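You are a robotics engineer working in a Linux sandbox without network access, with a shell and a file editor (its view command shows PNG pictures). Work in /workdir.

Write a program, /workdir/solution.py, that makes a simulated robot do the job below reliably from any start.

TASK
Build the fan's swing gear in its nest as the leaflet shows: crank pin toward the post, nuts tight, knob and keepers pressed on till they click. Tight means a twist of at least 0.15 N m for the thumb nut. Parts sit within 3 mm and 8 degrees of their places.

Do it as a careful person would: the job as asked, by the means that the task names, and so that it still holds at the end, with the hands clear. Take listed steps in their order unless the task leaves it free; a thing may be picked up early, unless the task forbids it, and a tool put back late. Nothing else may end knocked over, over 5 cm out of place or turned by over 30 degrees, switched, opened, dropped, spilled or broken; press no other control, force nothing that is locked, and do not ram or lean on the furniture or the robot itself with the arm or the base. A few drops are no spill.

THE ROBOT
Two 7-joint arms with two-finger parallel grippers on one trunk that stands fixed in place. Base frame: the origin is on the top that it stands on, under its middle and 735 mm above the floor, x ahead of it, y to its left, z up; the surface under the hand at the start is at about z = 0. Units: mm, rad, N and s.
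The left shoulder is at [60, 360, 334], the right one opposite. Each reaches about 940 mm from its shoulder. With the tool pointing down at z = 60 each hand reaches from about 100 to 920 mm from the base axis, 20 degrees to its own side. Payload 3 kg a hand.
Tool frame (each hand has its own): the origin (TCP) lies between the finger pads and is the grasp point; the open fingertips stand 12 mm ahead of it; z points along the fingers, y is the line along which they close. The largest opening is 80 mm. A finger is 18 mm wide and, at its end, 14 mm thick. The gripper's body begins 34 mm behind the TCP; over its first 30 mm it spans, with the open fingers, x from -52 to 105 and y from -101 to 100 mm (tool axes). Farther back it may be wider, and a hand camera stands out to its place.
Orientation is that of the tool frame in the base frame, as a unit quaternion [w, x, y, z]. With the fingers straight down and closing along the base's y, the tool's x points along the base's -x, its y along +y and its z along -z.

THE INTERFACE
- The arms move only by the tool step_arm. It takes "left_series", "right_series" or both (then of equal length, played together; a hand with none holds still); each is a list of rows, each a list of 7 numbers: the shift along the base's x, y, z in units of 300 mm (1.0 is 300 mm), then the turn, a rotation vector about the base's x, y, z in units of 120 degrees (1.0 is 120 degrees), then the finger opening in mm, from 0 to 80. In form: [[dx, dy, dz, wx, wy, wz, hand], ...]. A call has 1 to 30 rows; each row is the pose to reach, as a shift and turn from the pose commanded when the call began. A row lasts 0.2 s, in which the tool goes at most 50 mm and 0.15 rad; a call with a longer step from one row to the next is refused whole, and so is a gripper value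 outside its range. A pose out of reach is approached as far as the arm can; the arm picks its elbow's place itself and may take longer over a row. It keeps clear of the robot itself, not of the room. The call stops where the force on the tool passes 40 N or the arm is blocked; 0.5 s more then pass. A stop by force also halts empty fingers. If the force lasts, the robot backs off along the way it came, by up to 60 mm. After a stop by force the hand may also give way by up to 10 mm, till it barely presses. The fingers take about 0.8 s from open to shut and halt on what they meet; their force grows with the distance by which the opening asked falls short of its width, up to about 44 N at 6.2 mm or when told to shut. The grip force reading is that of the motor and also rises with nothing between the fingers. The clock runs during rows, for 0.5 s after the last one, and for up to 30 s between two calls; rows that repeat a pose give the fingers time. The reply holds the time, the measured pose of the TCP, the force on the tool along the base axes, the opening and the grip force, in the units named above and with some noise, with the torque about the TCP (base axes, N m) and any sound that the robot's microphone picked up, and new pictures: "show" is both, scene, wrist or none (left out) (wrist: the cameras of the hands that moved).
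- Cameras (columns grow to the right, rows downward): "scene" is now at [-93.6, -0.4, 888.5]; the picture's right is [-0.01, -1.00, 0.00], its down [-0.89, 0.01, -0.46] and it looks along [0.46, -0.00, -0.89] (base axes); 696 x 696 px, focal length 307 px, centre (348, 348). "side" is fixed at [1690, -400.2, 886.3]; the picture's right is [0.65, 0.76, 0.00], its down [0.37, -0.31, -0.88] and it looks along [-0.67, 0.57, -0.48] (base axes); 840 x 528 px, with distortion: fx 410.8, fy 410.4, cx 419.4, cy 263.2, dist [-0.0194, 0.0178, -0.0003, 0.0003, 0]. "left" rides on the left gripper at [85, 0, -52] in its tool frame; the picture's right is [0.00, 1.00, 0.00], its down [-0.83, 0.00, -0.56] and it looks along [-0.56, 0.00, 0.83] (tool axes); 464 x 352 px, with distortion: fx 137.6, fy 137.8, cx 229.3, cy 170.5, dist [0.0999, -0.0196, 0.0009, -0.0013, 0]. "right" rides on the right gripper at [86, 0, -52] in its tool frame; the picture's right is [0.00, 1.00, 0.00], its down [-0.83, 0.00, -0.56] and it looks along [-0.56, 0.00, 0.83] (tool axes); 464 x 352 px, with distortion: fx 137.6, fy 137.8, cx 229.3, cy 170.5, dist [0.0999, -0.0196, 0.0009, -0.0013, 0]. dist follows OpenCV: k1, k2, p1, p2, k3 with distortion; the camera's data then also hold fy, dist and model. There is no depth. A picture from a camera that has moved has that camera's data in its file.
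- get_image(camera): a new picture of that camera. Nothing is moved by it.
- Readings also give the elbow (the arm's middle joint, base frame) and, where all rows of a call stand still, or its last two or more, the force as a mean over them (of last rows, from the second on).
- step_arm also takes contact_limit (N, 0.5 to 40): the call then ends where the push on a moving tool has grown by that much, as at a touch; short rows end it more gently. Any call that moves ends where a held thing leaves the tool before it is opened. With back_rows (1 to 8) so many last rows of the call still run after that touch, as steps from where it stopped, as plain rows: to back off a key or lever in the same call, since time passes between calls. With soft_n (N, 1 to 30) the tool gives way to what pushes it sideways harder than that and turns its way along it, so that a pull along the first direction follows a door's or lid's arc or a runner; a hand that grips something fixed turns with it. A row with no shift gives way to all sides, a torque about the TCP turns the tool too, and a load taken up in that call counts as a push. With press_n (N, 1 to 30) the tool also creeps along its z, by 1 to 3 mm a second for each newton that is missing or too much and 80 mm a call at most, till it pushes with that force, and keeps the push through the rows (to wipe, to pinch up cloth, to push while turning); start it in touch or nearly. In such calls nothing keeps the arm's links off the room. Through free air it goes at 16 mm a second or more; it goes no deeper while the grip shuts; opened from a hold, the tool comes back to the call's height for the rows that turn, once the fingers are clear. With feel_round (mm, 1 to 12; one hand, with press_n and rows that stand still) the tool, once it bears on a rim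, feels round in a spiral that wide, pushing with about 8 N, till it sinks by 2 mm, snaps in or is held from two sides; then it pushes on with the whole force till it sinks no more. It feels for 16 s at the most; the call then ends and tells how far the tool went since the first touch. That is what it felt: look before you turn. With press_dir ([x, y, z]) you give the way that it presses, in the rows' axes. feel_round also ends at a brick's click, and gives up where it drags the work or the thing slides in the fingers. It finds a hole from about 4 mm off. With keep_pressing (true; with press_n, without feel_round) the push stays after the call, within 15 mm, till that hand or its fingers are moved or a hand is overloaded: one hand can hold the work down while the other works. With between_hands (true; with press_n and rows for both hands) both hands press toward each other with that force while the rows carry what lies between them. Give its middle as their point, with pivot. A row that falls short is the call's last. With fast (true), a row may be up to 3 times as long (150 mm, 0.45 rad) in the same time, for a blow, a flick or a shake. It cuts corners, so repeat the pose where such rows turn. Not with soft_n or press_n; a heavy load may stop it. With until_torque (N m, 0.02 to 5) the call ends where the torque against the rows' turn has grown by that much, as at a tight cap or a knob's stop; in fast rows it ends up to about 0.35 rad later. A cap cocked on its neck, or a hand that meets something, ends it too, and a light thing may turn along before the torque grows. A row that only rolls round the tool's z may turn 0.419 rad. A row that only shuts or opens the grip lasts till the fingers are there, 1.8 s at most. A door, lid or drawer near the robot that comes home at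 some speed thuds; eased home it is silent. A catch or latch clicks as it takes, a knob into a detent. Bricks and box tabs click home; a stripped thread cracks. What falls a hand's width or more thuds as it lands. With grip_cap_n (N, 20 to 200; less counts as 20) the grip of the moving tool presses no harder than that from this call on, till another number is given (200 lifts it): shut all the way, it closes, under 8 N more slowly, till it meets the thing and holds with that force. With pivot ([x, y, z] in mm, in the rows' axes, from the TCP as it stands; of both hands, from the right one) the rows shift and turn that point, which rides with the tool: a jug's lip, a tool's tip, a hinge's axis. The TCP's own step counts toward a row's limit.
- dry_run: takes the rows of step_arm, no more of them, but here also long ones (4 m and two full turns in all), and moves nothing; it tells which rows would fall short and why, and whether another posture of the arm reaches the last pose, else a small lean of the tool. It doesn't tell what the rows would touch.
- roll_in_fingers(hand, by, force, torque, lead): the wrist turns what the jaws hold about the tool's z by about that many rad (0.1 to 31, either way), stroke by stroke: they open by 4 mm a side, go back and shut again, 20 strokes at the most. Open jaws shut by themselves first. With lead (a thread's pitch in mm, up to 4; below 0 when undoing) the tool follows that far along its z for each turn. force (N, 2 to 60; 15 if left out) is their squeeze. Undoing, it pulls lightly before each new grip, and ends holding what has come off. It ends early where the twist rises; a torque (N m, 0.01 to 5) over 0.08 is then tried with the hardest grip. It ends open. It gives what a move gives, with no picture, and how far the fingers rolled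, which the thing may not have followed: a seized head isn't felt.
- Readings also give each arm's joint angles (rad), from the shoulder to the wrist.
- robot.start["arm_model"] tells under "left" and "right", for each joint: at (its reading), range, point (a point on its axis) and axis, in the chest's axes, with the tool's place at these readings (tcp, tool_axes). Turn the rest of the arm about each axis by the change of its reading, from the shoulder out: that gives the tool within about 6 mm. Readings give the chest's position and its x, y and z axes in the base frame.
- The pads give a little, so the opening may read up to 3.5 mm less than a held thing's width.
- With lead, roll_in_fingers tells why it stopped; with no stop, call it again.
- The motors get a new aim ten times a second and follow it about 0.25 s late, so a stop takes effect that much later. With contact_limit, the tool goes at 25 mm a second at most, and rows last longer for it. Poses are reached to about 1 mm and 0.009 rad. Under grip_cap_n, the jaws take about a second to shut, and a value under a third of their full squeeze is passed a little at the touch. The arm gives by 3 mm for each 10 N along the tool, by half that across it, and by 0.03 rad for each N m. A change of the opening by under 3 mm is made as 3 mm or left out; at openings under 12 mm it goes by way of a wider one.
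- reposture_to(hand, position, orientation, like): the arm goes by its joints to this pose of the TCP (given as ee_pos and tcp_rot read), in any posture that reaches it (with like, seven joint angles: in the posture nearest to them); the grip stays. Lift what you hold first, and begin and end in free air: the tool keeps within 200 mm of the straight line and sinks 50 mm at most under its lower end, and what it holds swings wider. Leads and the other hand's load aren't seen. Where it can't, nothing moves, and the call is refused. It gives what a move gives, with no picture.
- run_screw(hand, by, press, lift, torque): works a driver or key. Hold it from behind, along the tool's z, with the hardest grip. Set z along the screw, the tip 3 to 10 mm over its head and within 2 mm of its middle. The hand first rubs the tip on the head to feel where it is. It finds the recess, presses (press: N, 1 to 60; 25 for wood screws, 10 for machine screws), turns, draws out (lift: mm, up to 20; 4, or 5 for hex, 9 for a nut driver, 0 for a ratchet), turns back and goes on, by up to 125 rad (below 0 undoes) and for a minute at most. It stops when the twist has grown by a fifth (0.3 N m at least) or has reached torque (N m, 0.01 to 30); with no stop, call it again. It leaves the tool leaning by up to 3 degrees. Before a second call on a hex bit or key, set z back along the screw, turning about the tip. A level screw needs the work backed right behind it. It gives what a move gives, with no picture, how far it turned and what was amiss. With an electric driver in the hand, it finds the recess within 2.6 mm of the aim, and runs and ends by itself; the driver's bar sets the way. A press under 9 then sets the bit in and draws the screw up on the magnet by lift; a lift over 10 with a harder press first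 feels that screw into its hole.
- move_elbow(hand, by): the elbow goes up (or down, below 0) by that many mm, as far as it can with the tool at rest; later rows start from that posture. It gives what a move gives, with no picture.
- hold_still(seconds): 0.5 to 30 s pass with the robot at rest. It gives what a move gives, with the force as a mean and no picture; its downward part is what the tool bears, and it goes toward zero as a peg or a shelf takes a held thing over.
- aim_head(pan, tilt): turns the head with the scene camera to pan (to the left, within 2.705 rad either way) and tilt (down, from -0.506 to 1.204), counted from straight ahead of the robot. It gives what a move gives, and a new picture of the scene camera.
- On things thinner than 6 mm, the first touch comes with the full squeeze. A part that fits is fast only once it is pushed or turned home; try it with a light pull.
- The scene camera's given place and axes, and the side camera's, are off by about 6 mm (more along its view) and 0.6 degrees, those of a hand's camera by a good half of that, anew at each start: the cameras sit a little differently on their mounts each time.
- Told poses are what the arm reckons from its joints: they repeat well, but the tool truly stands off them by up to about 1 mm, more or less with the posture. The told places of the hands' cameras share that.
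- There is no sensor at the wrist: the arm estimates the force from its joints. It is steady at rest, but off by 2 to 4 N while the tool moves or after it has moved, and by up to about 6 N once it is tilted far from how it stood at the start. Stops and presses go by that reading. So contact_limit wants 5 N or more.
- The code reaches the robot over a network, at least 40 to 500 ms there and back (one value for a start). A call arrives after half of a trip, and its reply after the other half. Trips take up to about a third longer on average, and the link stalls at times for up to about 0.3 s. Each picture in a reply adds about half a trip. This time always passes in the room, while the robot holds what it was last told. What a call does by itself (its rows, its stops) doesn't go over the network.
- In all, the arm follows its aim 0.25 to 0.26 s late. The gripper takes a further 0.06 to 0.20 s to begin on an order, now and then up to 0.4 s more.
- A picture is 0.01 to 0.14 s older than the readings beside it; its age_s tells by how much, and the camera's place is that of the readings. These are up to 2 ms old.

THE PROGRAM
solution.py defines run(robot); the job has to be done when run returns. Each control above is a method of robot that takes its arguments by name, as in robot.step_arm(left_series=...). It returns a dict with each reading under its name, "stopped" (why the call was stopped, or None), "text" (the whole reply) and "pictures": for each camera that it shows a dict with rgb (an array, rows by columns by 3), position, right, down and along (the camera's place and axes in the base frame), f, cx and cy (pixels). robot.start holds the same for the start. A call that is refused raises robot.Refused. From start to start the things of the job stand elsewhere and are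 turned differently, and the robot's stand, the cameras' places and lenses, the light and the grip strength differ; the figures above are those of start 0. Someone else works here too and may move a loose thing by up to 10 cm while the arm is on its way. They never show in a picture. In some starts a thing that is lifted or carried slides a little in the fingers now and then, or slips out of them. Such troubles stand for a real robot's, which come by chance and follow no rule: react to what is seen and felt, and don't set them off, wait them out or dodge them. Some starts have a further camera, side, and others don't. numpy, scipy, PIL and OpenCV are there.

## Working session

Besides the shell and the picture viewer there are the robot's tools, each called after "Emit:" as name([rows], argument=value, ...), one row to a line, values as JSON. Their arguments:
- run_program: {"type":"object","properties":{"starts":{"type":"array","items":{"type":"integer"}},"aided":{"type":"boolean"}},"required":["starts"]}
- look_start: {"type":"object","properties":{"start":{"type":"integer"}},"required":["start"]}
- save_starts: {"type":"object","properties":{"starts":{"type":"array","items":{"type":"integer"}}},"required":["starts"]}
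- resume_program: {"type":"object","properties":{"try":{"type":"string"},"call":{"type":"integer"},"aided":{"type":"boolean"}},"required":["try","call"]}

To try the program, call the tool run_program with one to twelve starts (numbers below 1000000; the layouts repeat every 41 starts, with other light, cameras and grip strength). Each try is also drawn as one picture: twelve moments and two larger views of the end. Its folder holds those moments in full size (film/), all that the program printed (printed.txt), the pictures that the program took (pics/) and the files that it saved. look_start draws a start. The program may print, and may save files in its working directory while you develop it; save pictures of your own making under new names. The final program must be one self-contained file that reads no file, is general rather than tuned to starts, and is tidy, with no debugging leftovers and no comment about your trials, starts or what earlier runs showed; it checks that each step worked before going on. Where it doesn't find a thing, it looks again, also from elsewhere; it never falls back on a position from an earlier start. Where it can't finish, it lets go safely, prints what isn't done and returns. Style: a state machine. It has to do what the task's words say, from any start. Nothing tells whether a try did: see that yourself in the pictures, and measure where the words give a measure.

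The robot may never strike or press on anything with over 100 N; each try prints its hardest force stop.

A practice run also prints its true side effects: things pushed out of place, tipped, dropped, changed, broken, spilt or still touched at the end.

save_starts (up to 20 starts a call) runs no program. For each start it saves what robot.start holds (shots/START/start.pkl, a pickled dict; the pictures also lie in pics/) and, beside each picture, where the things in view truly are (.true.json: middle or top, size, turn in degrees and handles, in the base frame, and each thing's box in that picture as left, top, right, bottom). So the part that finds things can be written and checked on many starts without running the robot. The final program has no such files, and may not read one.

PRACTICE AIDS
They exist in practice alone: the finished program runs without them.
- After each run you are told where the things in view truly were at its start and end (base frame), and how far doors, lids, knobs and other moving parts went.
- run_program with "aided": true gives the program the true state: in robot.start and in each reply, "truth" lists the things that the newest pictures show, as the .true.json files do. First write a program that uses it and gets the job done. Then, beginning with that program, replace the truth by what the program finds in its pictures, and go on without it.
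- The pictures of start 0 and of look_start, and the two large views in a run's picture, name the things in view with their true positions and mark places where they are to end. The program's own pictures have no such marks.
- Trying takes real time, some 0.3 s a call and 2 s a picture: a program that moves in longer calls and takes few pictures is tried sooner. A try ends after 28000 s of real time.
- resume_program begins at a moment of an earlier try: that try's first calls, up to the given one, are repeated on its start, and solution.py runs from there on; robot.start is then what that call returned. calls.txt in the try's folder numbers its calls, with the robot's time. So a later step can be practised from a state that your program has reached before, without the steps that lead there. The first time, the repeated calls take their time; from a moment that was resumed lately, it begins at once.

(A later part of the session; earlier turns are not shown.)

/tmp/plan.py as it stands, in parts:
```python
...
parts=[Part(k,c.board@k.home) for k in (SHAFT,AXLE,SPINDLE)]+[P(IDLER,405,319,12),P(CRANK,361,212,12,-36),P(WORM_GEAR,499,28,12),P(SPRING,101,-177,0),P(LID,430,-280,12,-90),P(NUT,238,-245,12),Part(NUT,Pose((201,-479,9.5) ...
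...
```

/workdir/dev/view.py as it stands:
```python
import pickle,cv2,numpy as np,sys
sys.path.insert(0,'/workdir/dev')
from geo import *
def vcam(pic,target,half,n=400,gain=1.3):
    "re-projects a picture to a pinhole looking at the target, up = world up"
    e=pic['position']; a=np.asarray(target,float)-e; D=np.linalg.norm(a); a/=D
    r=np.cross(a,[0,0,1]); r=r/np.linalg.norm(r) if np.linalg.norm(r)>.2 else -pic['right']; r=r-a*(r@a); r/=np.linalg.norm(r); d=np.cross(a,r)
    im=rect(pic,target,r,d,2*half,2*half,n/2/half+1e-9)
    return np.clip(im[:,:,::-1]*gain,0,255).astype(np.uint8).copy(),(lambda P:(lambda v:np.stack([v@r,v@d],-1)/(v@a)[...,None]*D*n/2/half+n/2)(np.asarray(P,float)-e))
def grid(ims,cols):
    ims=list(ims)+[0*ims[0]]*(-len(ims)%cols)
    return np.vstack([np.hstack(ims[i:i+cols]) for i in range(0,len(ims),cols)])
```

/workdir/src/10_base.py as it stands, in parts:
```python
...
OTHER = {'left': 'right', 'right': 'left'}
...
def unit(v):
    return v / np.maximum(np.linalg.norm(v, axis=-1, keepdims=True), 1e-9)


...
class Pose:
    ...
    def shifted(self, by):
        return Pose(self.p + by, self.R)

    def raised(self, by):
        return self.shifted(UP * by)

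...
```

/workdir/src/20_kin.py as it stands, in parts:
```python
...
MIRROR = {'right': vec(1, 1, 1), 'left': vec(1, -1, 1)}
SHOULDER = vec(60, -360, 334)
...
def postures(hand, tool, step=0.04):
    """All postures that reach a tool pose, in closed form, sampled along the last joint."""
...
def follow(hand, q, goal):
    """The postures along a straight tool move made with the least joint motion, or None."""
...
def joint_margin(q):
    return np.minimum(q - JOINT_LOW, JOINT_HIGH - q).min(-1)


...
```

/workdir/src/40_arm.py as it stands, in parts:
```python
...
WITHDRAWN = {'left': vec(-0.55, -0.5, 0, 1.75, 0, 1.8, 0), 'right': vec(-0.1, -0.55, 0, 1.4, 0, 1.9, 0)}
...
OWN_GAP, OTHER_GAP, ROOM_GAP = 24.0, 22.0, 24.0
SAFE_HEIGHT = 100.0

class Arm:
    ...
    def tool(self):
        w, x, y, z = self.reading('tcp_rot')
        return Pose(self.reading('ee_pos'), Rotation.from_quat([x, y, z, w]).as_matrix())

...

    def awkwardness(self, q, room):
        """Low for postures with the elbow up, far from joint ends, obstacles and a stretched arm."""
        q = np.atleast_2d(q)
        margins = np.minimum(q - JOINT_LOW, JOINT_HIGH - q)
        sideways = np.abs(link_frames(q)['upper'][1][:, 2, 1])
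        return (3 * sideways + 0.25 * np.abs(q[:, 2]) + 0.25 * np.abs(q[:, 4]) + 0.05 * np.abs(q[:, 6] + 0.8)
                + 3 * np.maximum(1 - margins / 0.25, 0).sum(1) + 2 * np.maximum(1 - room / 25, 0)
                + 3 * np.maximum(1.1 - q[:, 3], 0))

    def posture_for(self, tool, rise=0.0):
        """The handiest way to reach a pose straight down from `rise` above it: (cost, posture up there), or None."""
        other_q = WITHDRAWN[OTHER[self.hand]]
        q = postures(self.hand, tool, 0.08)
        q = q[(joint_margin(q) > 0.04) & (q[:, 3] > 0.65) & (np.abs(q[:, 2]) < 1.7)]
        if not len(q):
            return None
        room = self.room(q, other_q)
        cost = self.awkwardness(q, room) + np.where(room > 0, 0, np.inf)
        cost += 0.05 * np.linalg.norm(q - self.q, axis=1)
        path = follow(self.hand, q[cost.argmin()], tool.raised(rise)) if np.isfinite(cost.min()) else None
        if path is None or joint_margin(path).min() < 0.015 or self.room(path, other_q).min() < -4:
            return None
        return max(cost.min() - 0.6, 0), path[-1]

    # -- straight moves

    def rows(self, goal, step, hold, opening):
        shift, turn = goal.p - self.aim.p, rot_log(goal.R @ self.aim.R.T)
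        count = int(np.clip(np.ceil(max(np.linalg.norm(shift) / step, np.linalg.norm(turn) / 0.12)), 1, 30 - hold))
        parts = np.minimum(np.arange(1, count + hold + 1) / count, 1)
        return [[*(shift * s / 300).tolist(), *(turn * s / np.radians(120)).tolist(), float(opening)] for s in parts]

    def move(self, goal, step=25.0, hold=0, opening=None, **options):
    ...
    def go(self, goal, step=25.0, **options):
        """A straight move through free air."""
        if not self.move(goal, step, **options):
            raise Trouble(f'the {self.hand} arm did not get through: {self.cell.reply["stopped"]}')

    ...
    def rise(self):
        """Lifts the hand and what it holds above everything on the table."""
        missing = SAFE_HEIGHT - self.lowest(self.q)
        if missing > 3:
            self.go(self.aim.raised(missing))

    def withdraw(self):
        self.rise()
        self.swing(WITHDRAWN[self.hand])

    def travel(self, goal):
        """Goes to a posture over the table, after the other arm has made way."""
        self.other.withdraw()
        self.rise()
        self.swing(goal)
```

```bash
cd /workdir; cat src/50_vision.py src/60_cell.py
```

```text
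# ---------------------------------------------------------------- pictures

def nudge(x):
    """A small change of pose from a shift in mm and a turn in rad."""
    return Pose(x[:3], rot_vec(x[3:6]))


def camera_pose(data):
    axes = np.stack([data['right'], data['down'], data['along']], 1)
    return Pose(data['position'], Rotation.from_matrix(axes).as_matrix())


class Lens:
    """A hand camera: where it is told to sit on the tool, and the correction found for that."""

    def __init__(self, data, tool):
        self.on_tool = tool.inv() @ camera_pose(data)
        self.error = np.zeros(6)
        self.board_colour = np.ones(3)


class Picture:
    """A hand camera's picture, with the tool pose and the opening at which it was taken."""

    def __init__(self, data, lens, opening):
        self.data, self.lens, self.opening = data, lens, opening
        self.rgb = np.asarray(data['rgb'], np.float32)
        self.told = camera_pose(data)
        self.tool = self.told @ lens.on_tool.inv()

    @property
    def camera(self):
        return self.told @ nudge(self.lens.error)

    def pixels(self, seen):
        """Pixels of points in the camera's frame."""
        data = self.data
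        depth = np.maximum(seen[..., 2], 1e-3)
        x, y = np.clip(seen[..., 0] / depth, -2, 2), np.clip(seen[..., 1] / depth, -2, 2)
        k1, k2, p1, p2, k3 = data.get('dist', np.zeros(5))
        r2 = np.minimum(x * x + y * y, 4.5)
        radial = 1 + r2 * (k1 + r2 * (k2 + r2 * k3))
        u = x * radial + 2 * p1 * x * y + p2 * (r2 + 2 * x * x)
        v = y * radial + p1 * (r2 + 2 * y * y) + 2 * p2 * x * y
        return np.stack([data['cx'] + data['f'] * u, data['cy'] + data.get('fy', data['f']) * v], -1)

    def project(self, points):
        return self.pixels(self.camera.inv()(points))

    def cast(self, pixels, height):
        """The points at a height that the pixels look at."""
        data, camera = self.data, self.camera
        matrix = np.array([[data['f'], 0, data['cx']], [0, data.get('fy', data['f']), data['cy']], [0, 0, 1]])
        flat = cv2.undistortPoints(np.reshape(pixels, (-1, 1, 2)).astype(float), matrix, vec(*data['dist']))[:, 0]
        rays = np.c_[flat, np.ones(len(flat))] @ camera.R.T
        return camera.p + rays * (height - camera.p[2]) / np.minimum(rays[:, 2:], -0.02)

    def sample(self, pixels, image=None):
        image = self.rgb if image is None else image
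        flat = pixels.reshape(-1, pixels.shape[-2], 2).astype(np.float32)
        values = cv2.remap(image, flat, None, cv2.INTER_CUBIC, borderMode=cv2.BORDER_REPLICATE)
        return values.reshape(pixels.shape[:-1] + image.shape[2:])

    @cached_property
    def usable(self):
        """The pixels that show neither the gripper nor the picture's rim."""
        mask = np.zeros(self.rgb.shape[:2], np.uint8)
        for box in hand_solids(self.opening)[3:]:
            hull = cv2.convexHull(self.project(self.tool(box.grid(8))).round().astype(np.int32))
            cv2.fillConvexPoly(mask, hull, 1)
        mask[int(self.project(self.tool((20, 0, -34)))[1]) - 4:] = 1
        mask[[0, -1]] = mask[:, [0, -1]] = 1
        return cv2.dilate(mask, np.ones((5, 5), np.uint8)) == 0

    def indices(self, pixels):
        rows, columns = self.rgb.shape[:2]
        whole = np.clip(pixels, 0, (columns - 1, rows - 1)).round().astype(int)
        return whole[..., 1], whole[..., 0]

    def shows(self, pixels):
        return self.usable[self.indices(pixels)]

    def visible_edges(self, body, others=()):
        """Points and tangents, in the body's frame, of the edges that this picture shows of it."""
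        eye = self.camera.p
        points, tangents = body.shape.edges(body.pose.inv()(eye))
        world = body.pose(points)
        keep = self.shows(self.project(world))
        for blocker in (body, *others):
            keep[keep] = ~blocker.hides(world[keep], eye)
        return points[keep], tangents[keep]

    @cached_property
    def edge_maps(self):
        """For eight directions, how clearly an edge runs that way at or next to each pixel."""
        smooth = cv2.GaussianBlur(self.rgb, (0, 0), 0.6)
        du, dv = (cv2.Sobel(smooth, cv2.CV_32F, *order, ksize=1) for order in ((1, 0), (0, 1)))
        across = [contrast(dv * np.cos(a) - du * np.sin(a)) for a in np.arange(8) * np.pi / 8]
        maps = [np.clip((across[i] - across[(i + 4) % 8] - 3) / 12, 0, 1).astype(np.float32) for i in range(8)]
        return np.array([(cv2.GaussianBlur(m, (0, 0), 0.8) - 0.3) * self.usable for m in maps])

    def edge_scores(self, points, tangents, shifts):
        """How well model edges, given in the base frame, meet the picture's edges for each shift."""
        scores = []
        for some in np.array_split(shifts, len(shifts) * len(points) // 300000 + 1):
            pixels = self.project(points + some[:, None])
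            along = self.project(points + 0.5 * tangents + some[:, None]) - pixels
            direction = np.round(np.arctan2(along[..., 1], along[..., 0]) * 8 / np.pi).astype(int) % 8
            scores.append(self.edge_maps[(direction, *self.indices(pixels))].sum(1))
        return np.concatenate(scores)

    def find_edges(self, pixels, normals, reach):
        """How far along its normal each pixel is from an edge, and how distinct that edge is."""
        steps = np.arange(-reach - 1.5, reach + 1.6, 0.5)
        line = pixels[:, None] + steps[:, None] * normals[:, None]
        sideways = normals[:, None, ::-1] * (1, -1)
        profile = np.mean([self.sample(line + s * sideways) for s in (-1, 0, 1)], 0)
        strength = contrast(profile[:, 2:] - profile[:, :-2])
        left, middle, right = strength[:, :-2], strength[:, 1:-1], strength[:, 2:]
        steps = steps[2:-2]
        score = np.where((middle >= left) & (middle > right), middle, 0) * np.exp(-0.7 * (steps / reach) ** 2)
        rows, best = np.arange(len(pixels)), score.argmax(1)
        left, middle, right = left[rows, best], middle[rows, best], right[rows, best]
        offset = steps[best] + 0.25 * np.clip((left - right) / np.minimum(left + right - 2 * middle, -1e-6), -1, 1)
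        return offset, np.where(score[rows, best] > 0, np.clip((middle - 4) / 10, 0, 1), 0)


def contrast(slope):
    """The size of a colour difference, with changes of hue counted more than those of brightness."""
    hue = slope - slope.mean(-1, keepdims=True)
    return np.sqrt((slope ** 2).mean(-1) + 3 * (hue ** 2).mean(-1))


def lattice(x, y, z, step):
    """Shifts up to x, y and z either way."""
    axes = [np.arange(-(size // step), size // step + 1) * step for size in (x, y, z)]
    return np.stack(np.meshgrid(*axes), -1).reshape(-1, 3).astype(float)


def normals_of(pixels_of, points, tangents):
    along = unit(pixels_of(points + 0.2 * tangents) - pixels_of(points - 0.2 * tangents))
    return along[:, ::-1] * (1, -1)


def fit_edges(views, spread, reaches=(5, 3.5, 2.5, 1.5, 1.5)):
    """Fits parameters, starting from zero, so that model edges lie on the pictures' edges.

    A view is (picture, points, tangents, place): place(x) is the model's pose in the camera's frame.
    spread is how far each parameter is expected to be off. Returns the parameters and the share of the
    model's edges that was found in the pictures.
    """
    spread = np.asarray(spread, float)
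    free = np.flatnonzero(spread > 0)
    x, support = np.zeros(len(spread)), 0.0
    views = [view for view in views if len(view[1])]
    for reach in reaches if views else ():
        slopes, offsets, weights = [], [], []
        for picture, points, tangents, place in views:
            pose = place(x)
            pixels = picture.pixels(pose(points))
            normals = normals_of(lambda p: picture.pixels(pose(p)), points, tangents)
            offset, weight = picture.find_edges(pixels, normals, reach)
            moved = [picture.pixels(place(x + 1e-3 * spread * (np.arange(len(x)) == i))(points)) for i in free]
            slopes.append((((np.array(moved) - pixels) * normals).sum(-1) / 1e-3).T)
            offsets.append(offset)
            weights.append(weight)
        slopes, offsets, weights = np.vstack(slopes), np.concatenate(offsets), np.concatenate(weights)
        step = np.zeros(len(free))
        for scale in (1.0, 0.6, 0.35, 0.35):
            trust = weights / (1 + ((offsets - slopes @ step) / (scale * reach)) ** 2) ** 2
            step = np.linalg.solve(slopes.T @ (trust[:, None] * slopes) + np.eye(len(free)),
                                   slopes.T @ (trust * offsets) - x[free] / spread[free])
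        x[free] += step * spread[free]
        support = float(np.mean(weights * (np.abs(offsets - slopes @ step) < 0.9)))
    return x, support


def fit_body(body, pictures, spread, others=(), axes=np.eye(3), reaches=(4, 3, 2, 1.5, 1.5)):
    """The pose at which a body best meets the pictures' edges, and the share of its edges found there.

    spread gives how far it may be shifted along, and turned about, the given axes.
    """
    def moved(x):
        return body.pose.turned(rot_vec(axes @ x[3:]), body.centre).shifted(axes @ x[:3])

    views = [(picture, *picture.visible_edges(body, others), lambda x, to=picture.camera.inv(): to @ moved(x))
             for picture in pictures]
    x, support = fit_edges(views, spread, reaches)
    return moved(x), support


# ---------------------------------------------------------------- what is where

WALL_Y = -680.0
SIGHT = rad(28)
HANDY_YAW = {'left': rad(-40), 'right': rad(40)}
FEET = [Body(Shape(Cylinder(FOOT_RADIUS - 12, 0, 400)), Pose(SHOULDER * (1, side, 0))) for side in SIDES]


class Cell:
    """The robot and everything known about the table."""

    def __init__(self, robot):
        self.robot, self.reply = robot, robot.start
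        self.arms = {hand: Arm(self, hand) for hand in HANDS}
        self.lenses = {hand: Lens(robot.start['pictures'][hand], self.arms[hand].tool) for hand in HANDS}
        self.board = Pose((330, 0, BOARD_TOP))
        self.case = Body(CASE, self.board)
        self.loose, self.fitted = [], []
        self.active = 'left'

    def note(self, reply):
        self.reply = reply
        return reply

    def surroundings(self, points):
        """The distance to the leaflet and to the wall beside the table."""
        return np.minimum(Body(LEAFLET, self.board @ LEAFLET_PLACE).distance(points), points[..., 1] - WALL_Y)

    def fixtures(self):
        return [Body(shape, self.board) for shape in FIXTURES]

    def things(self, *but):
        return [body for body in (self.case, *self.fixtures(), *self.loose, *self.fitted) if body not in but]

    def ground(self, points):
        """The height of the board or table under some points."""
        on_board = (np.abs(self.board.inv()(points)[..., :2]) < (160, 420)).all(-1)
        return self.board.p[2] - BOARD_TOP * ~on_board

    def crowding(self, tool, opening, bodies):
        """A cost for how near the hand comes to things on its way down to a pose; None if it would touch."""
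        points = tool(hand_points(opening))
        points = points[points[:, 2] < SAFE_HEIGHT]
        if not len(points):
            return 0.0
        if min(Body(BOARD, self.board).distance(points).min(), points[:, 2].min() - self.board.p[2] + BOARD_TOP) < 0.8:
            return None
        swept = np.vstack([points + UP * up for up in (0, 5, 10, 16, 23, 31, 40, 50)])
        swept = swept[swept[:, 2] < SAFE_HEIGHT]
        gaps = vec(*[body.gap(swept if isinstance(body, Part) else points, 10)
                     for body in (*bodies, Body(BOARD_SIDES, self.board))])
        return None if gaps.min() < 1.2 else float(1.5 * ((1 - gaps / 10) ** 2).sum())

    def travel(self, hand, posture):
        self.active = hand
        self.arms[hand].travel(posture)

    def photo(self, hand):
        data = self.robot.get_image(camera=hand)['pictures'][hand]
        return Picture(data, self.lenses[hand], self.arms[hand].width)

    def viewpoint(self, hand, point, distance, yaw, slant):
        """A tool pose above the parts from which the camera sees a point at a slant from the vertical."""
        tool = tool_pose((0, 0, 0), yaw, slant - SIGHT)
        sight = tool.R @ vec(-np.sin(SIGHT), 0, np.cos(SIGHT))
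        tool = tool.shifted(point - distance * sight - tool(self.lenses[hand].on_tool.p))
        lowest = tool(hand_points(80))[:, 2].min()
        return tool.shifted(sight * max(SAFE_HEIGHT - lowest, 0) / sight[2])

    def look_at(self, point, distance, slant, hands=HANDS, yaw=None, unlike=()):
        """Takes a picture of a point, if possible from another direction than some earlier pictures."""
        others = [body for body in self.things() + FEET if body.distance(point) > 6]
        options = []
        for hand, heading, tilt in product(hands, rad(np.arange(-180, 180, 15)), rad([0, 15, 30, 45, 55])):
            tool = self.viewpoint(hand, point, distance, heading, tilt)
            eye = tool(self.lenses[hand].on_tool.p)
            cost = 2 * abs(tilt - slant) + (np.linalg.norm(eye - point) - distance) / 60 + 0.3 * (hand != self.active)
            cost += 0.15 * abs(wrap(heading - HANDY_YAW[hand])) if yaw is None else 2 * abs(wrap(heading - yaw))
            cost += sum(4 * max(0, 0.9 - angle_between(unit(eye - point), unit(old.camera.p - point))) for old in unlike)
            options.append((cost, (hand, tool, eye)))

        def reach(option):
            hand, tool, eye = option
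            found = self.arms[hand].posture_for(tool)
            if found is not None:
                hidden = any(body.hides(point[None], eye)[0] for body in others)
                return 0.5 * found[0] + 3 * hidden, (hand, found[1])

        found = cheapest(options, reach)
        if found is None:
            raise Trouble(f'no view of {point.round()}')
        hand, posture = found[1]
        self.travel(hand, posture)
        if self.arms[hand].opening < 70:
            self.arms[hand].set_opening(80)
        return self.photo(hand)

    # -- the case, and the cameras' errors

    def find_case(self, picture):
        """Searches a picture from high above for the case. Returns whether it is there."""
        shifts, found = lattice(130, 220, 0, 3.5), []
        for yaw in rad([-12, -6, 0, 6, 12]):
            case = Body(CASE, Pose(self.board.p, rot_z(yaw)))
            points, tangents = picture.visible_edges(case)
            scores = picture.edge_scores(case.pose(points[::8]), tangents[::8] @ case.pose.R.T, shifts)
            found.append((scores.max(), case.pose.shifted(shifts[scores.argmax()])))
        pose, support = fit_body(Body(CASE, max(found, key=lambda f: f[0])[1]), [picture], (4, 4, 0, 0, 0, 0.06))
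        if support > 0.4:
            self.board = self.case.pose = pose
        return support > 0.4

    def calibrate(self, pictures):
        """Finds the case's place and each camera's error from pictures taken all round the case."""
        slopes, shifts, offsets = [], lattice(12, 12, 16, 2), []
        for picture in pictures:
            points, tangents = picture.visible_edges(self.case, self.fixtures())
            points, tangents = self.case.pose(points[::5]), tangents[::5] @ self.case.pose.R.T
            offsets.append(shifts[picture.edge_scores(points, tangents, shifts).argmax()])
            slopes.append(np.hstack([np.eye(3)] + [-picture.told.R * (picture.lens is lens) for lens in self.lenses.values()]))
        prior = np.diag(1 / vec(10, 10, 0.5, 4, 4, 8, 4, 4, 8))
        x = np.linalg.lstsq(np.vstack(slopes + [prior]), np.concatenate(offsets + [np.zeros(9)]), rcond=None)[0]
        self.board = self.case.pose = self.case.pose.shifted(x[:3])
        for lens, shift in zip(self.lenses.values(), x[3:].reshape(2, 3)):
            lens.error[:3] += shift

        def place(x, picture, index):
            first = 6 + 6 * list(self.lenses.values()).index(picture.lens)
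            camera = picture.told.shifted(x[18 + 3 * index:][:3]) @ nudge(picture.lens.error + x[first:first + 6])
            return camera.inv() @ self.case.pose @ nudge(x)

        views = [(picture, *picture.visible_edges(self.case, self.fixtures()), partial(place, picture=picture, index=i))
                 for i, picture in enumerate(pictures)]
        spread = [2, 2, 0.5, 0, 0, 0.02] + [2, 2, 3, 0.007, 0.007, 0.007] * 2 + [0.25] * 3 * len(pictures)
        x, support = fit_edges(views, spread, (3, 2.5, 2, 1.5, 1.5, 1.5))
        self.board = self.case.pose = self.case.pose @ nudge(x)
        for lens, error in zip(self.lenses.values(), x[6:18].reshape(2, 6)):
            lens.error += error
        return support
```

```bash
cd /workdir; cat src/80_plan.py dev/harness.py dev/load.py; cat /tmp/plan.py
```

```text
# ---------------------------------------------------------------- choosing a grip

HEADINGS = rad(np.arange(0, 360, 10))
LEANS = rad(np.arange(-180, 180, 7.5))
# How far ahead of the TCP the grip point lies, how far the grip is moved up the part, and what that costs.
DEPTHS = {(6.0, 0.0): 0.0, (3.0, 0.0): 0.3, (8.5, 0.0): 0.6, (7.0, 4.0): 1.2}


def wide(kind):
    """The opening with which the fingers come down round a part."""
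    return round(min(kind.width + 11, 80))


def loose(kind):
    """The opening with which they let go of it."""
    return round(max(kind.width + 6, 14))


def grasp_of(kind, heading, lean, depth):
    """The tool's pose in a part's frame."""
    tool = tool_pose((0, 0, 0), heading, lean)
    return tool.shifted(kind.grip - depth[0] * tool.axis + depth[1] * np.sign(np.cos(lean)) * UP)


class Plan:
    """How a part is to be picked and where it goes: to its seat, or down on the board for a new grip."""

    def __init__(self, hand, grasp, pick_posture, goal, place_posture, to_seat):
        self.hand, self.grasp, self.goal, self.to_seat = hand, grasp, goal, to_seat
        self.pick_posture, self.place_posture = pick_posture, place_posture


class Planner:
    """Searches the hands, and the ways to grip a part, for the move with the most room."""

    def __init__(self, cell, part, shunned):
        self.cell, self.part, self.kind, self.shunned = cell, part, part.kind, shunned
        self.others = cell.things(part)

    def access(self, hand, grasp, pose, opening, bodies):
        """The cost of having the hand on a part at a pose, and the posture above it; None if it cannot be."""
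        tool = pose @ grasp
        crowding = self.cell.crowding(tool, opening, bodies)
        if crowding is None:
            return None
        lowest = min(tool(hand_points(opening))[:, 2].min(), Part(self.kind, pose).points[:, 2].min())
        found = self.cell.arms[hand].posture_for(tool, SAFE_HEIGHT - lowest)
        if found is None:
            return None
        tried = sum(hand == old_hand and np.linalg.norm(tool.p - old.p) < 30
                    and np.linalg.norm(rot_log(tool.R @ old.R.T)) < 0.5 for old_hand, old in self.shunned)
        return crowding + 0.5 * found[0] + 1.5 * tried, found[1]

    def attitude(self, hand, tool):
        """A first guess at how awkward a tool pose is, or None for one that is out of the question."""
        slant, roll = angle_between(tool.axis, -UP), abs(tool.R[2, 1])
        if slant > rad(66) or roll > 0.5:
            return None
        return 2.2 * slant + 3 * roll + 0.15 * abs(wrap(tool_yaw(tool) - HANDY_YAW[hand]))

    def search(self, goals, leans, to_seat):
        """The best plan. goals(grasp) lists (cost, pose of the part) for a grasp."""
        kind, options = self.kind, []
        for hand, heading, lean, depth in product(HANDS, HEADINGS if kind.sides is None else rad(kind.sides), leans, DEPTHS):
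            cost = self.attitude(hand, self.part.pose @ grasp_of(kind, heading, lean, depth))
            if cost is not None:
                options.append((cost + DEPTHS[depth] + 0.1 * (hand != self.cell.active), (hand, heading, lean, depth)))

        @lru_cache(None)
        def ends(hand, heading, lean, depth):
            grasp = grasp_of(kind, heading, lean, depth)
            costs = [(cost, self.attitude(hand, pose @ grasp), pose) for cost, pose in goals(grasp)]
            return [(cost + attitude, pose) for cost, attitude, pose in costs if attitude is not None]

        @lru_cache(None)
        def best_end(hand, *how):
            def reach(pose):
                found = self.access(hand, grasp_of(kind, *how), pose, loose(kind), self.others)
                return found and (found[0], (pose, found[1]))
            return cheapest(ends(hand, *how), reach)

        def at_end(option):
            """A round part goes down the same way from whichever side it was gripped."""
            return (option[0], 0.0, *option[2:]) if kind.fits is None else option

        def complete(option):
            hand, grasp = option[0], grasp_of(kind, *option[1:])
            start = self.access(hand, grasp, self.part.pose, wide(kind), self.others + [self.part])
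            end = start and best_end(*at_end(option))
            if end:
                goal = end[1][0] @ grasp_of(kind, *at_end(option)[1:]) @ grasp.inv()
                return start[0] + end[0] - least(option), Plan(hand, grasp, start[1], goal, end[1][1], to_seat)

        def least(option):
            return min((cost for cost, _ in ends(*at_end(option))), default=np.inf)

        return cheapest([(cost + least(option), option) for cost, option in options if least(option) < np.inf], complete)

    def to_seat(self, seat):
        turns = HEADINGS if self.kind.fits is None else rad(self.kind.fits)
        goals = [(0.0, seat @ Pose(R=rot_z(turn))) for turn in turns]
        return self.search(lambda grasp: goals, [0.0] if self.kind is NUT else LEANS, True)

    def to_spot(self, spot):
        """A plan to put the part down at a spot, as nearly upright as the hand allows."""
        def goals(grasp):
            found = []
            for lean in rad(np.arange(-37.5, 61, 7.5)):
                tool = tool_pose((0, 0, 0), 0, lean)
                part = Part(self.kind, tool @ grasp.inv())
                bottom = part.points[:, 2].min()
                drop = max(bottom - tool(hand_points(loose(self.kind)))[:, 2].min() + 1.2, 0)
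                pose = part.pose.shifted(spot - part.centre * (1, 1, 0) + UP * (drop - bottom))
                if drop < 4:
                    cost = 7 * angle_between(pose.axis, UP) + 0.5 * drop
                    found += [(cost, pose.turned(rot_z(turn), spot)) for turn in HEADINGS[::3]]
            return found
        return self.search(goals, LEANS, False)


import pickle,time,re
np.set_printoptions(precision=2,suppress=True,linewidth=200)
LOG=[]
_photo=Cell.photo
def photo(s,hand):
    r=s.robot.get_image(camera=hand); d=r['pictures'][hand]
    p=Picture(d,s.lenses[hand],s.arms[hand].width); p.n=len(LOG); p.truth=r.get('truth')
    LOG.append(dict(hand=hand,data=d,opening=p.opening,truth=p.truth,tag=getattr(s,'tag',''),t=s.reply['time_s'])); return p
Cell.photo=photo
def dump(c): pickle.dump(dict(log=LOG,lenses={h:(l.on_tool.p,l.on_tool.R,l.error,l.board_colour) for h,l in c.lenses.items()},board=(c.board.p,c.board.R)),open('log.pkl','wb'))
def calibrate(c):
    c.tag='over'; p=c.look_at(c.board((0,0,10)),300,0,['left']); print('case',c.find_case(p),c.board.p,np.degrees(c.board.yaw))
    c.tag='cal'; P=[]
    for hand,s in(('left',-1),('right',1)):
        for yaw,slant in((-30,15),(45,45),(100,0),(165,30)):
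            P.append(c.look_at(c.board((0,-10,25)),150,rad(slant),[hand],rad(s*yaw)))
    t=time.process_time(); print('support',c.calibrate(P),c.board.p,np.degrees(c.board.yaw),[(l.error[:3],np.degrees(l.error[3:])) for l in c.lenses.values()],time.process_time()-t,c.reply['time_s'])
import glob,pickle,sys,time
for f in sorted(glob.glob('/workdir/src/*.py')): exec(compile(open(f).read(),f,'exec'))
sys.path.insert(0,'/workdir/dev')
import view as V
np.set_printoptions(precision=2,suppress=True,linewidth=200)
def q2R(q): return Rotation.from_quat([q[1],q[2],q[3],q[0]]).as_matrix()
def overlay(p,B,half,n=400,centre=None,gain=1.1,dots=True):
    c=p.camera; d={**p.data,'position':c.p,'right':c.R[:,0],'down':c.R[:,1],'along':c.R[:,2]}
    Bs=B if isinstance(B,list) else [B]
    im,f=V.vcam(d,Bs[0].centre if centre is None else centre,half,n,gain)
    for b in Bs if dots else ():
        for u in f(b.pose(p.visible_edges(b,[o for o in Bs if o is not b])[0])): cv2.circle(im,tuple(np.clip((u*16),-1e6,1e6).astype(int).tolist()),10,(255,0,255),-1,cv2.LINE_AA,4)
    return im[:n,:n]
exec(open('dev/load.py').read())
S=pickle.load(open('shots/1/start.pkl','rb'))
class R: start=S
c=Cell(R); c.board=c.case.pose=Pose((360,-50,12))
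def P(k,x,y,z,yaw=0): return Part(k,Pose((x,y,z),rot_z(rad(yaw))))
parts=[Part(k,c.board@k.home) for k in (SHAFT,AXLE,SPINDLE)]+[P(IDLER,405,319,12),P(CRANK,361,212,12,-36),P(WORM_GEAR,499,28,12),P(SPRING,101,-177,0),P(LID,430,-280,12,-90),P(NUT,238,-245,12),Part(NUT,Pose((201,-479,9.5),rot_vec(vec(rad(33),0,0)))@Pose((0,0,-6.5))),Part(LINK,c.board@LINK.home),P(KNOB,189,-345,0),P(KEEPER,363,-436,12),P(KEEPER,416,-363,12)]
c.loose=list(parts)
def d(t): return f'{t.p} yaw {np.degrees(tool_yaw(t)):.0f} lean {np.degrees(np.arcsin(t.R[2,0])):.0f}'
for p,(k,seat) in zip(parts,STEPS):
    t=time.time(); pl=Planner(c,p,[]); f=pl.to_seat(c.board@seat)
    if not f: print('no direct',time.time()-t); f=pl.to_spot(c.board((-90,-110,0)))
    print(k.name,'%.1fs'%(time.time()-t),f and ('%.2f'%f[0],f[1].hand,d(p.pose@f[1].grasp),d(f[1].goal@f[1].grasp),f[1].goal.axis))
    if f: print('     ',f[1].pick_posture,f[1].place_posture)
    c.loose.remove(p); p.pose=c.board@seat; c.fitted.append(p)
```

View /workdir/start0/pics/000_scene.png

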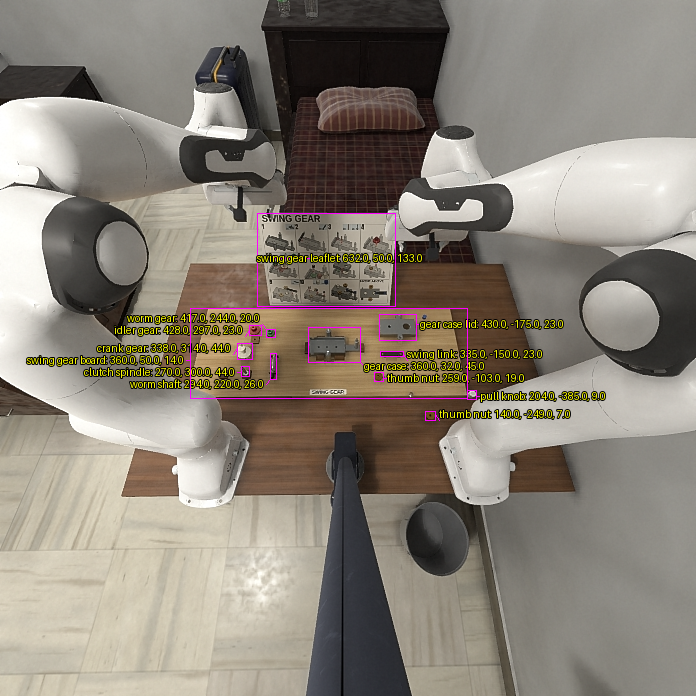

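```bash
cd /workdir; cat dump.py; python3 dump.py 2 11 17 19; cat dev/view.py; ls runs shots/2 shots/2/pics; tail -30 solution.py
```

```text
import json,glob,pickle,sys
for s in map(int,sys.argv[1:]):
    d=pickle.load(open(f'shots/{s}/start.pkl','rb'))
    T={}
    for f in sorted(glob.glob(f'shots/{s}/pics/*.true.json')):
        for t in json.load(open(f))['things']:
            T[(t['name'],tuple(t['centre']))]=t
    print('START',s,list(d['pictures']),d['left_ee_pos'],d['right_ee_pos'],d.get('head pan, tilt'),d['chest position'],d['pictures']['scene']['position'],d['pictures']['scene']['f'],d['pictures']['left']['f'],d['pictures']['left']['dist'],d['pictures']['left']['rgb'].shape)
    for k in sorted(T):
        t=T[k];print('   ',t['name'],t['centre'],t['size'],t['yaw'],t['tilt'],t['foot_top_z'],{a:b for a,b in t.items() if a not in('name','centre','size','yaw','tilt','foot_top_z','box')})
START 2 ['scene', 'right', 'left', 'side'] [563.7, 191.3, 338.2] [510.8, -238.4, 301.5] [0.098, 1.157] [0.1, -0.0, 334.1] [-98.8   6.  884.3] 305.2 137.6 [ 0.0999 -0.0196  0.0009 -0.0013  0.    ] (352, 464, 3)
    clutch spindle [270.0, 300.0, 44.0] [15.0, 15.0, 63.0] -90.0 0 [12.0, 75.0] {}
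    crank gear [374.0, 417.0, 44.0] [43.0, 43.0, 63.0] 178.0 0 [12.0, 75.0] {}
    gear case [360.0, 32.0, 45.0] [162.0, 98.0, 66.0] -90.0 0 [12.0, 78.0] {}
    gear case lid [437.0, -215.0, 23.0] [116.0, 100.0, 22.0] -100.0 0 [12.0, 34.0] {}
    idler gear [312.0, 381.0, 23.0] [35.0, 35.0, 22.0] 56.0 0 [12.0, 34.0] {}
    link keeper [413.0, -361.0, 18.0] [13.0, 13.0, 12.0] -166.0 0 [12.0, 24.0] {}
    link keeper [440.0, -315.0, 18.0] [13.0, 13.0, 12.0] 27.0 0 [12.0, 24.0] {}
    pull knob [249.0, -337.0, 21.0] [20.0, 20.0, 18.0] 39.0 0 [12.0, 30.0] {}
    swing gear board [360.0, 50.0, 14.0] [840.0, 320.0, 27.0] -90.0 0 [0.0, 27.0] {}
    swing gear leaflet [632.0, 50.0, 133.0] [420.0, 193.0, 265.0] -90.0 0 [0.0, 265.0] {}
    swing link [335.0, -150.0, 23.0] [72.0, 15.0, 5.0] -90.0 0 [20.0, 25.0] {}
    thumb nut [134.0, -216.0, 7.0] [25.0, 24.0, 13.0] -6.0 0 [0.0, 13.0] {}
    thumb nut [299.0, -178.0, 19.0] [25.0, 24.0, 13.0] -117.0 0 [12.0, 25.0] {}
    worm gear [460.0, 112.0, 20.0] [27.0, 27.0, 16.0] -115.0 0 [12.0, 28.0] {}
    worm shaft [294.0, 220.0, 26.0] [14.0, 83.0, 14.0] -90.0 0 [19.0, 33.0] {}
START 11 ['scene', 'right', 'left', 'side'] [540.1, 123.4, 331.6] [530.2, -348.9, 313.4] [-0.075, 1.134] [-0.2, 0.1, 333.9] [-96.9  -4.7 885.7] 311.5 137.6 [ 0.0999 -0.0196  0.0009 -0.0013  0.    ] (352, 464, 3)
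    clutch spindle [270.0, 200.0, 44.0] [15.0, 15.0, 63.0] -90.0 0 [12.0, 75.0] {}
    crank gear [348.0, 195.0, 44.0] [43.0, 43.0, 63.0] -82.0 0 [12.0, 75.0] {}
    gear case [360.0, -68.0, 45.0] [162.0, 98.0, 66.0] -90.0 0 [12.0, 78.0] {}
    gear case lid [431.0, -426.0, 23.0] [116.0, 100.0, 22.0] 10.0 0 [12.0, 34.0] {}
    idler gear [390.0, 309.0, 23.0] [35.0, 35.0, 22.0] 85.0 0 [12.0, 34.0] {}
    link keeper [415.0, -295.0, 18.0] [13.0, 13.0, 12.0] -112.0 0 [12.0, 24.0] {}
    link keeper [471.0, -333.0, 18.0] [13.0, 13.0, 12.0] 53.0 0 [12.0, 24.0] {}
    pull knob [203.0, -323.0, 21.0] [20.0, 20.0, 18.0] 135.0 0 [12.0, 30.0] {}
    swing gear board [360.0, -50.0, 14.0] [840.0, 320.0, 27.0] -90.0 0 [0.0, 27.0] {}
    swing gear leaflet [632.0, -50.0, 133.0] [420.0, 193.0, 265.0] -90.0 0 [0.0, 265.0] {}
    swing link [335.0, -250.0, 23.0] [72.0, 15.0, 5.0] -90.0 0 [20.0, 25.0] {}
    thumb nut [279.0, -406.0, 19.0] [25.0, 24.0, 13.0] 38.0 0 [12.0, 25.0] {}
    thumb nut [294.0, -182.0, 19.0] [25.0, 24.0, 13.0] -79.0 0 [12.0, 25.0] {}
    worm gear [475.0, 129.0, 20.0] [27.0, 27.0, 16.0] 56.0 0 [12.0, 28.0] {}
    worm shaft [295.0, 120.0, 26.0] [14.0, 83.0, 14.0] -90.0 0 [19.0, 33.0] {}
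START 17 ['scene', 'right', 'left', 'side'] [599.2, 114.2, 344.1] [518.1, -429.8, 330.6] [0.002, 1.114] [-0.1, 0.0, 333.9] [-9.53e+01  1.00e-01  8.87e+02] 274.6 137.6 [ 0.0999 -0.0196  0.0009 -0.0013  0.    ] (352, 464, 3)
    clutch spindle [270.0, 200.0, 44.0] [15.0, 15.0, 63.0] -90.0 0 [12.0, 75.0] {}
    crank gear [504.0, 208.0, 44.0] [43.0, 43.0, 63.0] 75.0 0 [12.0, 75.0] {}
    gear case [360.0, -68.0, 45.0] [162.0, 98.0, 66.0] -90.0 0 [12.0, 78.0] {}
    gear case lid [446.0, -390.0, 23.0] [116.0, 100.0, 22.0] -131.0 0 [12.0, 34.0] {}
    idler gear [407.0, 354.0, 23.0] [35.0, 35.0, 22.0] 21.0 0 [12.0, 34.0] {}
    link keeper [335.0, -405.0, 18.0] [13.0, 13.0, 12.0] -90.0 0 [12.0, 24.0] {}
    link keeper [470.0, -270.0, 18.0] [13.0, 13.0, 12.0] -151.0 0 [12.0, 24.0] {}
    pull knob [261.0, -368.0, 21.0] [20.0, 20.0, 18.0] -139.0 0 [12.0, 30.0] {}
    swing gear board [360.0, -50.0, 14.0] [840.0, 320.0, 27.0] -90.0 0 [0.0, 27.0] {}
    swing gear leaflet [632.0, -50.0, 133.0] [420.0, 193.0, 265.0] -90.0 0 [0.0, 265.0] {}
    swing link [335.0, -250.0, 23.0] [72.0, 15.0, 5.0] -90.0 0 [20.0, 25.0] {}
    thumb nut [293.0, -313.0, 19.0] [25.0, 24.0, 13.0] 145.0 0 [12.0, 25.0] {}
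    worm gear [335.0, 167.0, 20.0] [27.0, 27.0, 16.0] 12.0 0 [12.0, 28.0] {}
    worm shaft [295.0, 120.0, 26.0] [14.0, 83.0, 14.0] -90.0 0 [19.0, 33.0] {}
START 19 ['scene', 'right', 'left', 'side'] [575.4, 184.9, 335.4] [517.8, -238.0, 268.7] None [0.1, -0.1, 333.9] [-213.8 -107.4 1506.6] 511.9 137.6 [ 0.0999 -0.0196  0.0009 -0.0013  0.    ] (352, 464, 3)
    clutch spindle [270.0, 300.0, 44.0] [15.0, 15.0, 63.0] -90.0 0 [12.0, 75.0] {}
    crank gear [332.0, 299.0, 44.0] [43.0, 43.0, 63.0] -66.0 0 [12.0, 75.0] {}
    gear case [360.0, 32.0, 45.0] [162.0, 98.0, 66.0] -90.0 0 [12.0, 78.0] {}
    gear case lid [414.0, -241.0, 23.0] [116.0, 100.0, 22.0] -1.0 0 [12.0, 34.0] {}
    idler gear [367.0, 405.0, 23.0] [35.0, 35.0, 22.0] 31.0 0 [12.0, 34.0] {}
    link keeper [410.0, -312.0, 18.0] [13.0, 13.0, 12.0] 162.0 0 [12.0, 24.0] {}
    link keeper [449.0, -317.0, 18.0] [13.0, 13.0, 12.0] -100.0 0 [12.0, 24.0] {}
    pull knob [251.0, -255.0, 21.0] [20.0, 20.0, 18.0] -85.0 0 [12.0, 30.0] {}
    swing gear board [360.0, 50.0, 14.0] [840.0, 320.0, 27.0] -90.0 0 [0.0, 27.0] {}
    swing gear leaflet [635.0, 33.0, 133.0] [420.0, 193.0, 265.0] -90.0 0 [0.0, 265.0] {}
    swing link [335.0, -150.0, 23.0] [72.0, 15.0, 5.0] -90.0 0 [20.0, 25.0] {}
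    thumb nut [291.0, -252.0, 19.0] [25.0, 24.0, 13.0] 48.0 0 [12.0, 25.0] {}
    worm gear [474.0, 141.0, 20.0] [27.0, 27.0, 16.0] -127.0 0 [12.0, 28.0] {}
    worm shaft [294.0, 220.0, 26.0] [14.0, 83.0, 14.0] -90.0 0 [19.0, 33.0] {}
import pickle,cv2,numpy as np,sys
sys.path.insert(0,'/workdir/dev')
from geo import *
def vcam(pic,target,half,n=400,gain=1.3):
    "re-projects a picture to a pinhole looking at the target, up = world up"
    e=pic['position']; a=np.asarray(target,float)-e; D=np.linalg.norm(a); a/=D
    r=np.cross(a,[0,0,1]); r=r/np.linalg.norm(r) if np.linalg.norm(r)>.2 else -pic['right']; r=r-a*(r@a); r/=np.linalg.norm(r); d=np.cross(a,r)
    im=rect(pic,target,r,d,2*half,2*half,n/2/half+1e-9)
    return np.clip(im[:,:,::-1]*gain,0,255).astype(np.uint8).copy(),(lambda P:(lambda v:np.stack([v@r,v@d],-1)/(v@a)[...,None]*D*n/2/half+n/2)(np.asarray(P,float)-e))
def grid(ims,cols):
    ims=list(ims)+[0*ims[0]]*(-len(ims)%cols)
    return np.vstack([np.hstack(ims[i:i+cols]) for i in range(0,len(ims),cols)])
runs:
002_start0
003_start0
004_start0
005_start1
006_start1
007_start1
008_start1

shots/2:
pics
start.pkl

shots/2/pics:
000_left.json
000_left.png
000_left.true.json
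000_right.json
000_right.png
000_right.true.json
000_scene.json
000_scene.png
000_scene.true.json
000_side.json
000_side.png
000_side.true.json
    LOG.append(dict(hand=hand,data=d,opening=p.opening,truth=p.truth,tag=getattr(s,'tag',''),t=s.reply['time_s'])); return p
Cell.photo=photo
def dump(c): pickle.dump(dict(log=LOG,lenses={h:(l.on_tool.p,l.on_tool.R,l.error,l.board_colour) for h,l in c.lenses.items()},board=(c.board.p,c.board.R)),open('log.pkl','wb'))
def calibrate(c):
    c.tag='over'; p=c.look_at(c.board((0,0,10)),300,0,['left']); print('case',c.find_case(p),c.board.p,np.degrees(c.board.yaw))
    c.tag='cal'; P=[]
    for hand,s in(('left',-1),('right',1)):
        for yaw,slant in((-30,15),(45,45),(100,0),(165,30)):
            P.append(c.look_at(c.board((0,-10,25)),150,rad(slant),[hand],rad(s*yaw)))
    t=time.process_time(); print('support',c.calibrate(P),c.board.p,np.degrees(c.board.yaw),[(l.error[:3],np.degrees(l.error[3:])) for l in c.lenses.values()],time.process_time()-t,c.reply['time_s'])
def run(robot):
    c=Cell(robot); calibrate(c); dump(c)
    L=c.arms['left']; out=[]; ax=vec(60,-360,0)
    for phi in (5,50):
        u=vec(np.cos(rad(phi)),np.sin(rad(phi)),0)
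        for psi in (0,-30,-60,-90,-120,-150,180,30):
            T=tool_pose(ax+u*(265 if phi<20 else 290)+UP*150,rad(phi+psi))
            f=L.posture_for(T)
            if f is None: print('none',phi,psi); continue
            try: c.travel('left',f[1])
            except Trouble as e: print(phi,psi,e); continue
            for lean in (-40,-30,-15,0,20,35,50,60):
                for z in ((17,) if lean not in(0,50) else (17,70,140)):
                    G=[tool_pose(ax+u*r+UP*z,rad(phi+psi),rad(lean)) for r in [270]+list(range(245,60,-7))]
                    rows=[L.rows(g,1e3,0,30)[-1] for g in G]
                    t=robot.dry_run(left_series=rows)['text']
                    m=re.search(r'\(row (\d+): (.*?); short by ([\d.]+) mm and ([\d.]+)',t)
                    out.append((phi,psi,lean,z,L.q,t))
                    print(phi,psi,lean,z,(int(m[1]),round(np.hypot(*(G[int(m[1])-1].p-ax)[:2])+float(m[3])),m[2][-12:],m[3],m[4]) if m else t)
    pickle.dump(out,open('dry.pkl','wb'))
```

```bash
cd /workdir; python3 dump.py 1 | grep -E "crank|lid"; head -30 runs/008_start1/calls.txt | cut -c1-220; python3 - <<'E'
import re
s=open('src/40_arm.py').read()
old=s[s.index("    def posture_for(self"):s.index("    # -- straight moves")]
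new='''    def way_up(self, q, tool, rise):
        """The tool poses that lead up from a posture, and the posture at their end; None if there is no way.

        Close to its own foot the arm has to swerve outward once it is above the low parts.
        """
        outward = unit((tool.p - SHOULDER * MIRROR[self.hand]) * (1, 1, 0))
        swerves = [[tool.raised(LOW_HEIGHT), tool.raised(rise).shifted(outward * by)] for by in (35, 70)]
        for way in [[tool.raised(rise)]] + swerves * (rise > LOW_HEIGHT):
            path = [q]
            for pose in way:
                path = None if path is None else follow(self.hand, path[-1], pose)
                if path is not None and (joint_margin(path).min() < 0.015 or self.room_alone(path).min() < -4):
                    path = None
            if path is not None:
                return way, path[-1]
        return None

    def posture_for(self, tool, rise=0.0):
        """The handiest way to come down to a pose from `rise` above it: (cost, posture up there), or None."""
        q = postures(self.hand, tool, 0.08)
        q = q[(joint_margin(q) > 0.04) & (q[:, 3] > 0.65) & (np.abs(q[:, 2]) < 1.7)]
        if not len(q):
            return None
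        room = self.room_alone(q)
        cost = self.awkwardness(q, room) + np.where(room > 0, 0, np.inf) + 0.05 * np.linalg.norm(q - self.q, axis=1)
        found = self.way_up(q[cost.argmin()], tool, rise) if np.isfinite(cost.min()) else None
        return found and (max(cost.min() - 0.6, 0) + 0.5 * (len(found[0]) - 1), found[1])

'''
s=s.replace(old,new)
s=s.replace('''    def awkwardness(self''','''    def room_alone(self, q):
        return self.room(q, WITHDRAWN[OTHER[self.hand]])

    def awkwardness(self''')
s=s.replace("SAFE_HEIGHT = 100.0","SAFE_HEIGHT, LOW_HEIGHT = 100.0, 30.0")
s=s.replace('''        if missing > 3:
            self.go(self.aim.raised(missing))
''','''        if missing > 3:
            found = self.way_up(self.q, self.aim, missing)
            for pose in found[0] if found else [self.aim.raised(missing)]:
                self.go(pose)

    def come_down(self, tool, above, **options):
        """Goes from the safe height to some way above a pose."""
        if np.linalg.norm((tool.p - self.aim.p)[:2]) > 15 and above < LOW_HEIGHT:
            self.go(tool.raised(LOW_HEIGHT), **options)
        self.go(tool.raised(above), 15, hold=1, **options)
''')
open('src/40_arm.py','w').write(s)
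E
python3 /tmp/plan.py
```

```text
    crank gear [361.0, 212.0, 44.0] [43.0, 43.0, 63.0] -36.0 0 [12.0, 75.0] {}
    gear case lid [430.0, -275.0, 23.0] [116.0, 100.0, 22.0] -90.0 0 [12.0, 34.0] {}
1 2.8 s reposture_to
2 7.3 s reposture_to
3 7.5 s get_image
4 14.8 s reposture_to
5 15.0 s get_image
6 18.5 s reposture_to
7 20.7 s reposture_to
8 20.9 s get_image
9 24.2 s reposture_to
10 26.5 s reposture_to
11 26.8 s get_image
12 29.7 s reposture_to
13 30.0 s get_image
14 31.8 s reposture_to
15 35.2 s reposture_to
16 38.1 s reposture_to
17 40.3 s reposture_to
18 40.5 s get_image
19 41.6 s reposture_to
20 45.0 s reposture_to
21 47.8 s reposture_to
22 48.0 s get_image
23 49.1 s reposture_to
24 53.0 s reposture_to
25 55.3 s reposture_to
26 55.5 s get_image
27 56.6 s reposture_to
28 59.2 s reposture_to
29 59.5 s get_image
30 64.1 s reposture_toTraceback (most recent call last):
  File "/tmp/plan.py", line 10, in <module>
    t=time.time(); pl=Planner(c,p,[]); f=pl.to_seat(c.board@seat)
                                         ~~~~~~~~~~^^^^^^^^^^^^^^
  File "/workdir/src/80_plan.py", line 104, in to_seat
    return self.search(lambda grasp: goals, [0.0] if self.kind is NUT else LEANS, True)
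           ~~~~~~~~~~~^^^^^^^^^^^^^^^^^^^^^^^^^^^^^^^^^^^^^^^^^^^^^^^^^^^^^^^^^^^^^^^^^
  File "/workdir/src/80_plan.py", line 99, in search
    return cheapest([(cost + least(option), option) for cost, option in options if least(option) < np.inf], complete)
  File "/workdir/src/10_base.py", line 114, in cheapest
    found = extra_cost(option)
  File "/workdir/src/80_plan.py", line 90, in complete
    start = self.access(hand, grasp, self.part.pose, wide(kind), self.others + [self.part])
  File "/workdir/src/80_plan.py", line 49, in access
    found = self.cell.arms[hand].posture_for(tool, SAFE_HEIGHT - lowest)
  File "/workdir/src/40_arm.py", line 102, in posture_for
    found = self.way_up(q[cost.argmin()], tool, rise) if np.isfinite(cost.min()) else None
            ~~~~~~~~~~~^^^^^^^^^^^^^^^^^^^^^^^^^^^^^^
  File "/workdir/src/40_arm.py", line 84, in way_up
    for way in [[tool.raised(rise)]] + swerves * (rise > LOW_HEIGHT):
                                       ~~~~~~~~^~~~~~~~~~~~~~~~~~~~~
TypeError: can't multiply sequence by non-int of type 'numpy.bool'
```

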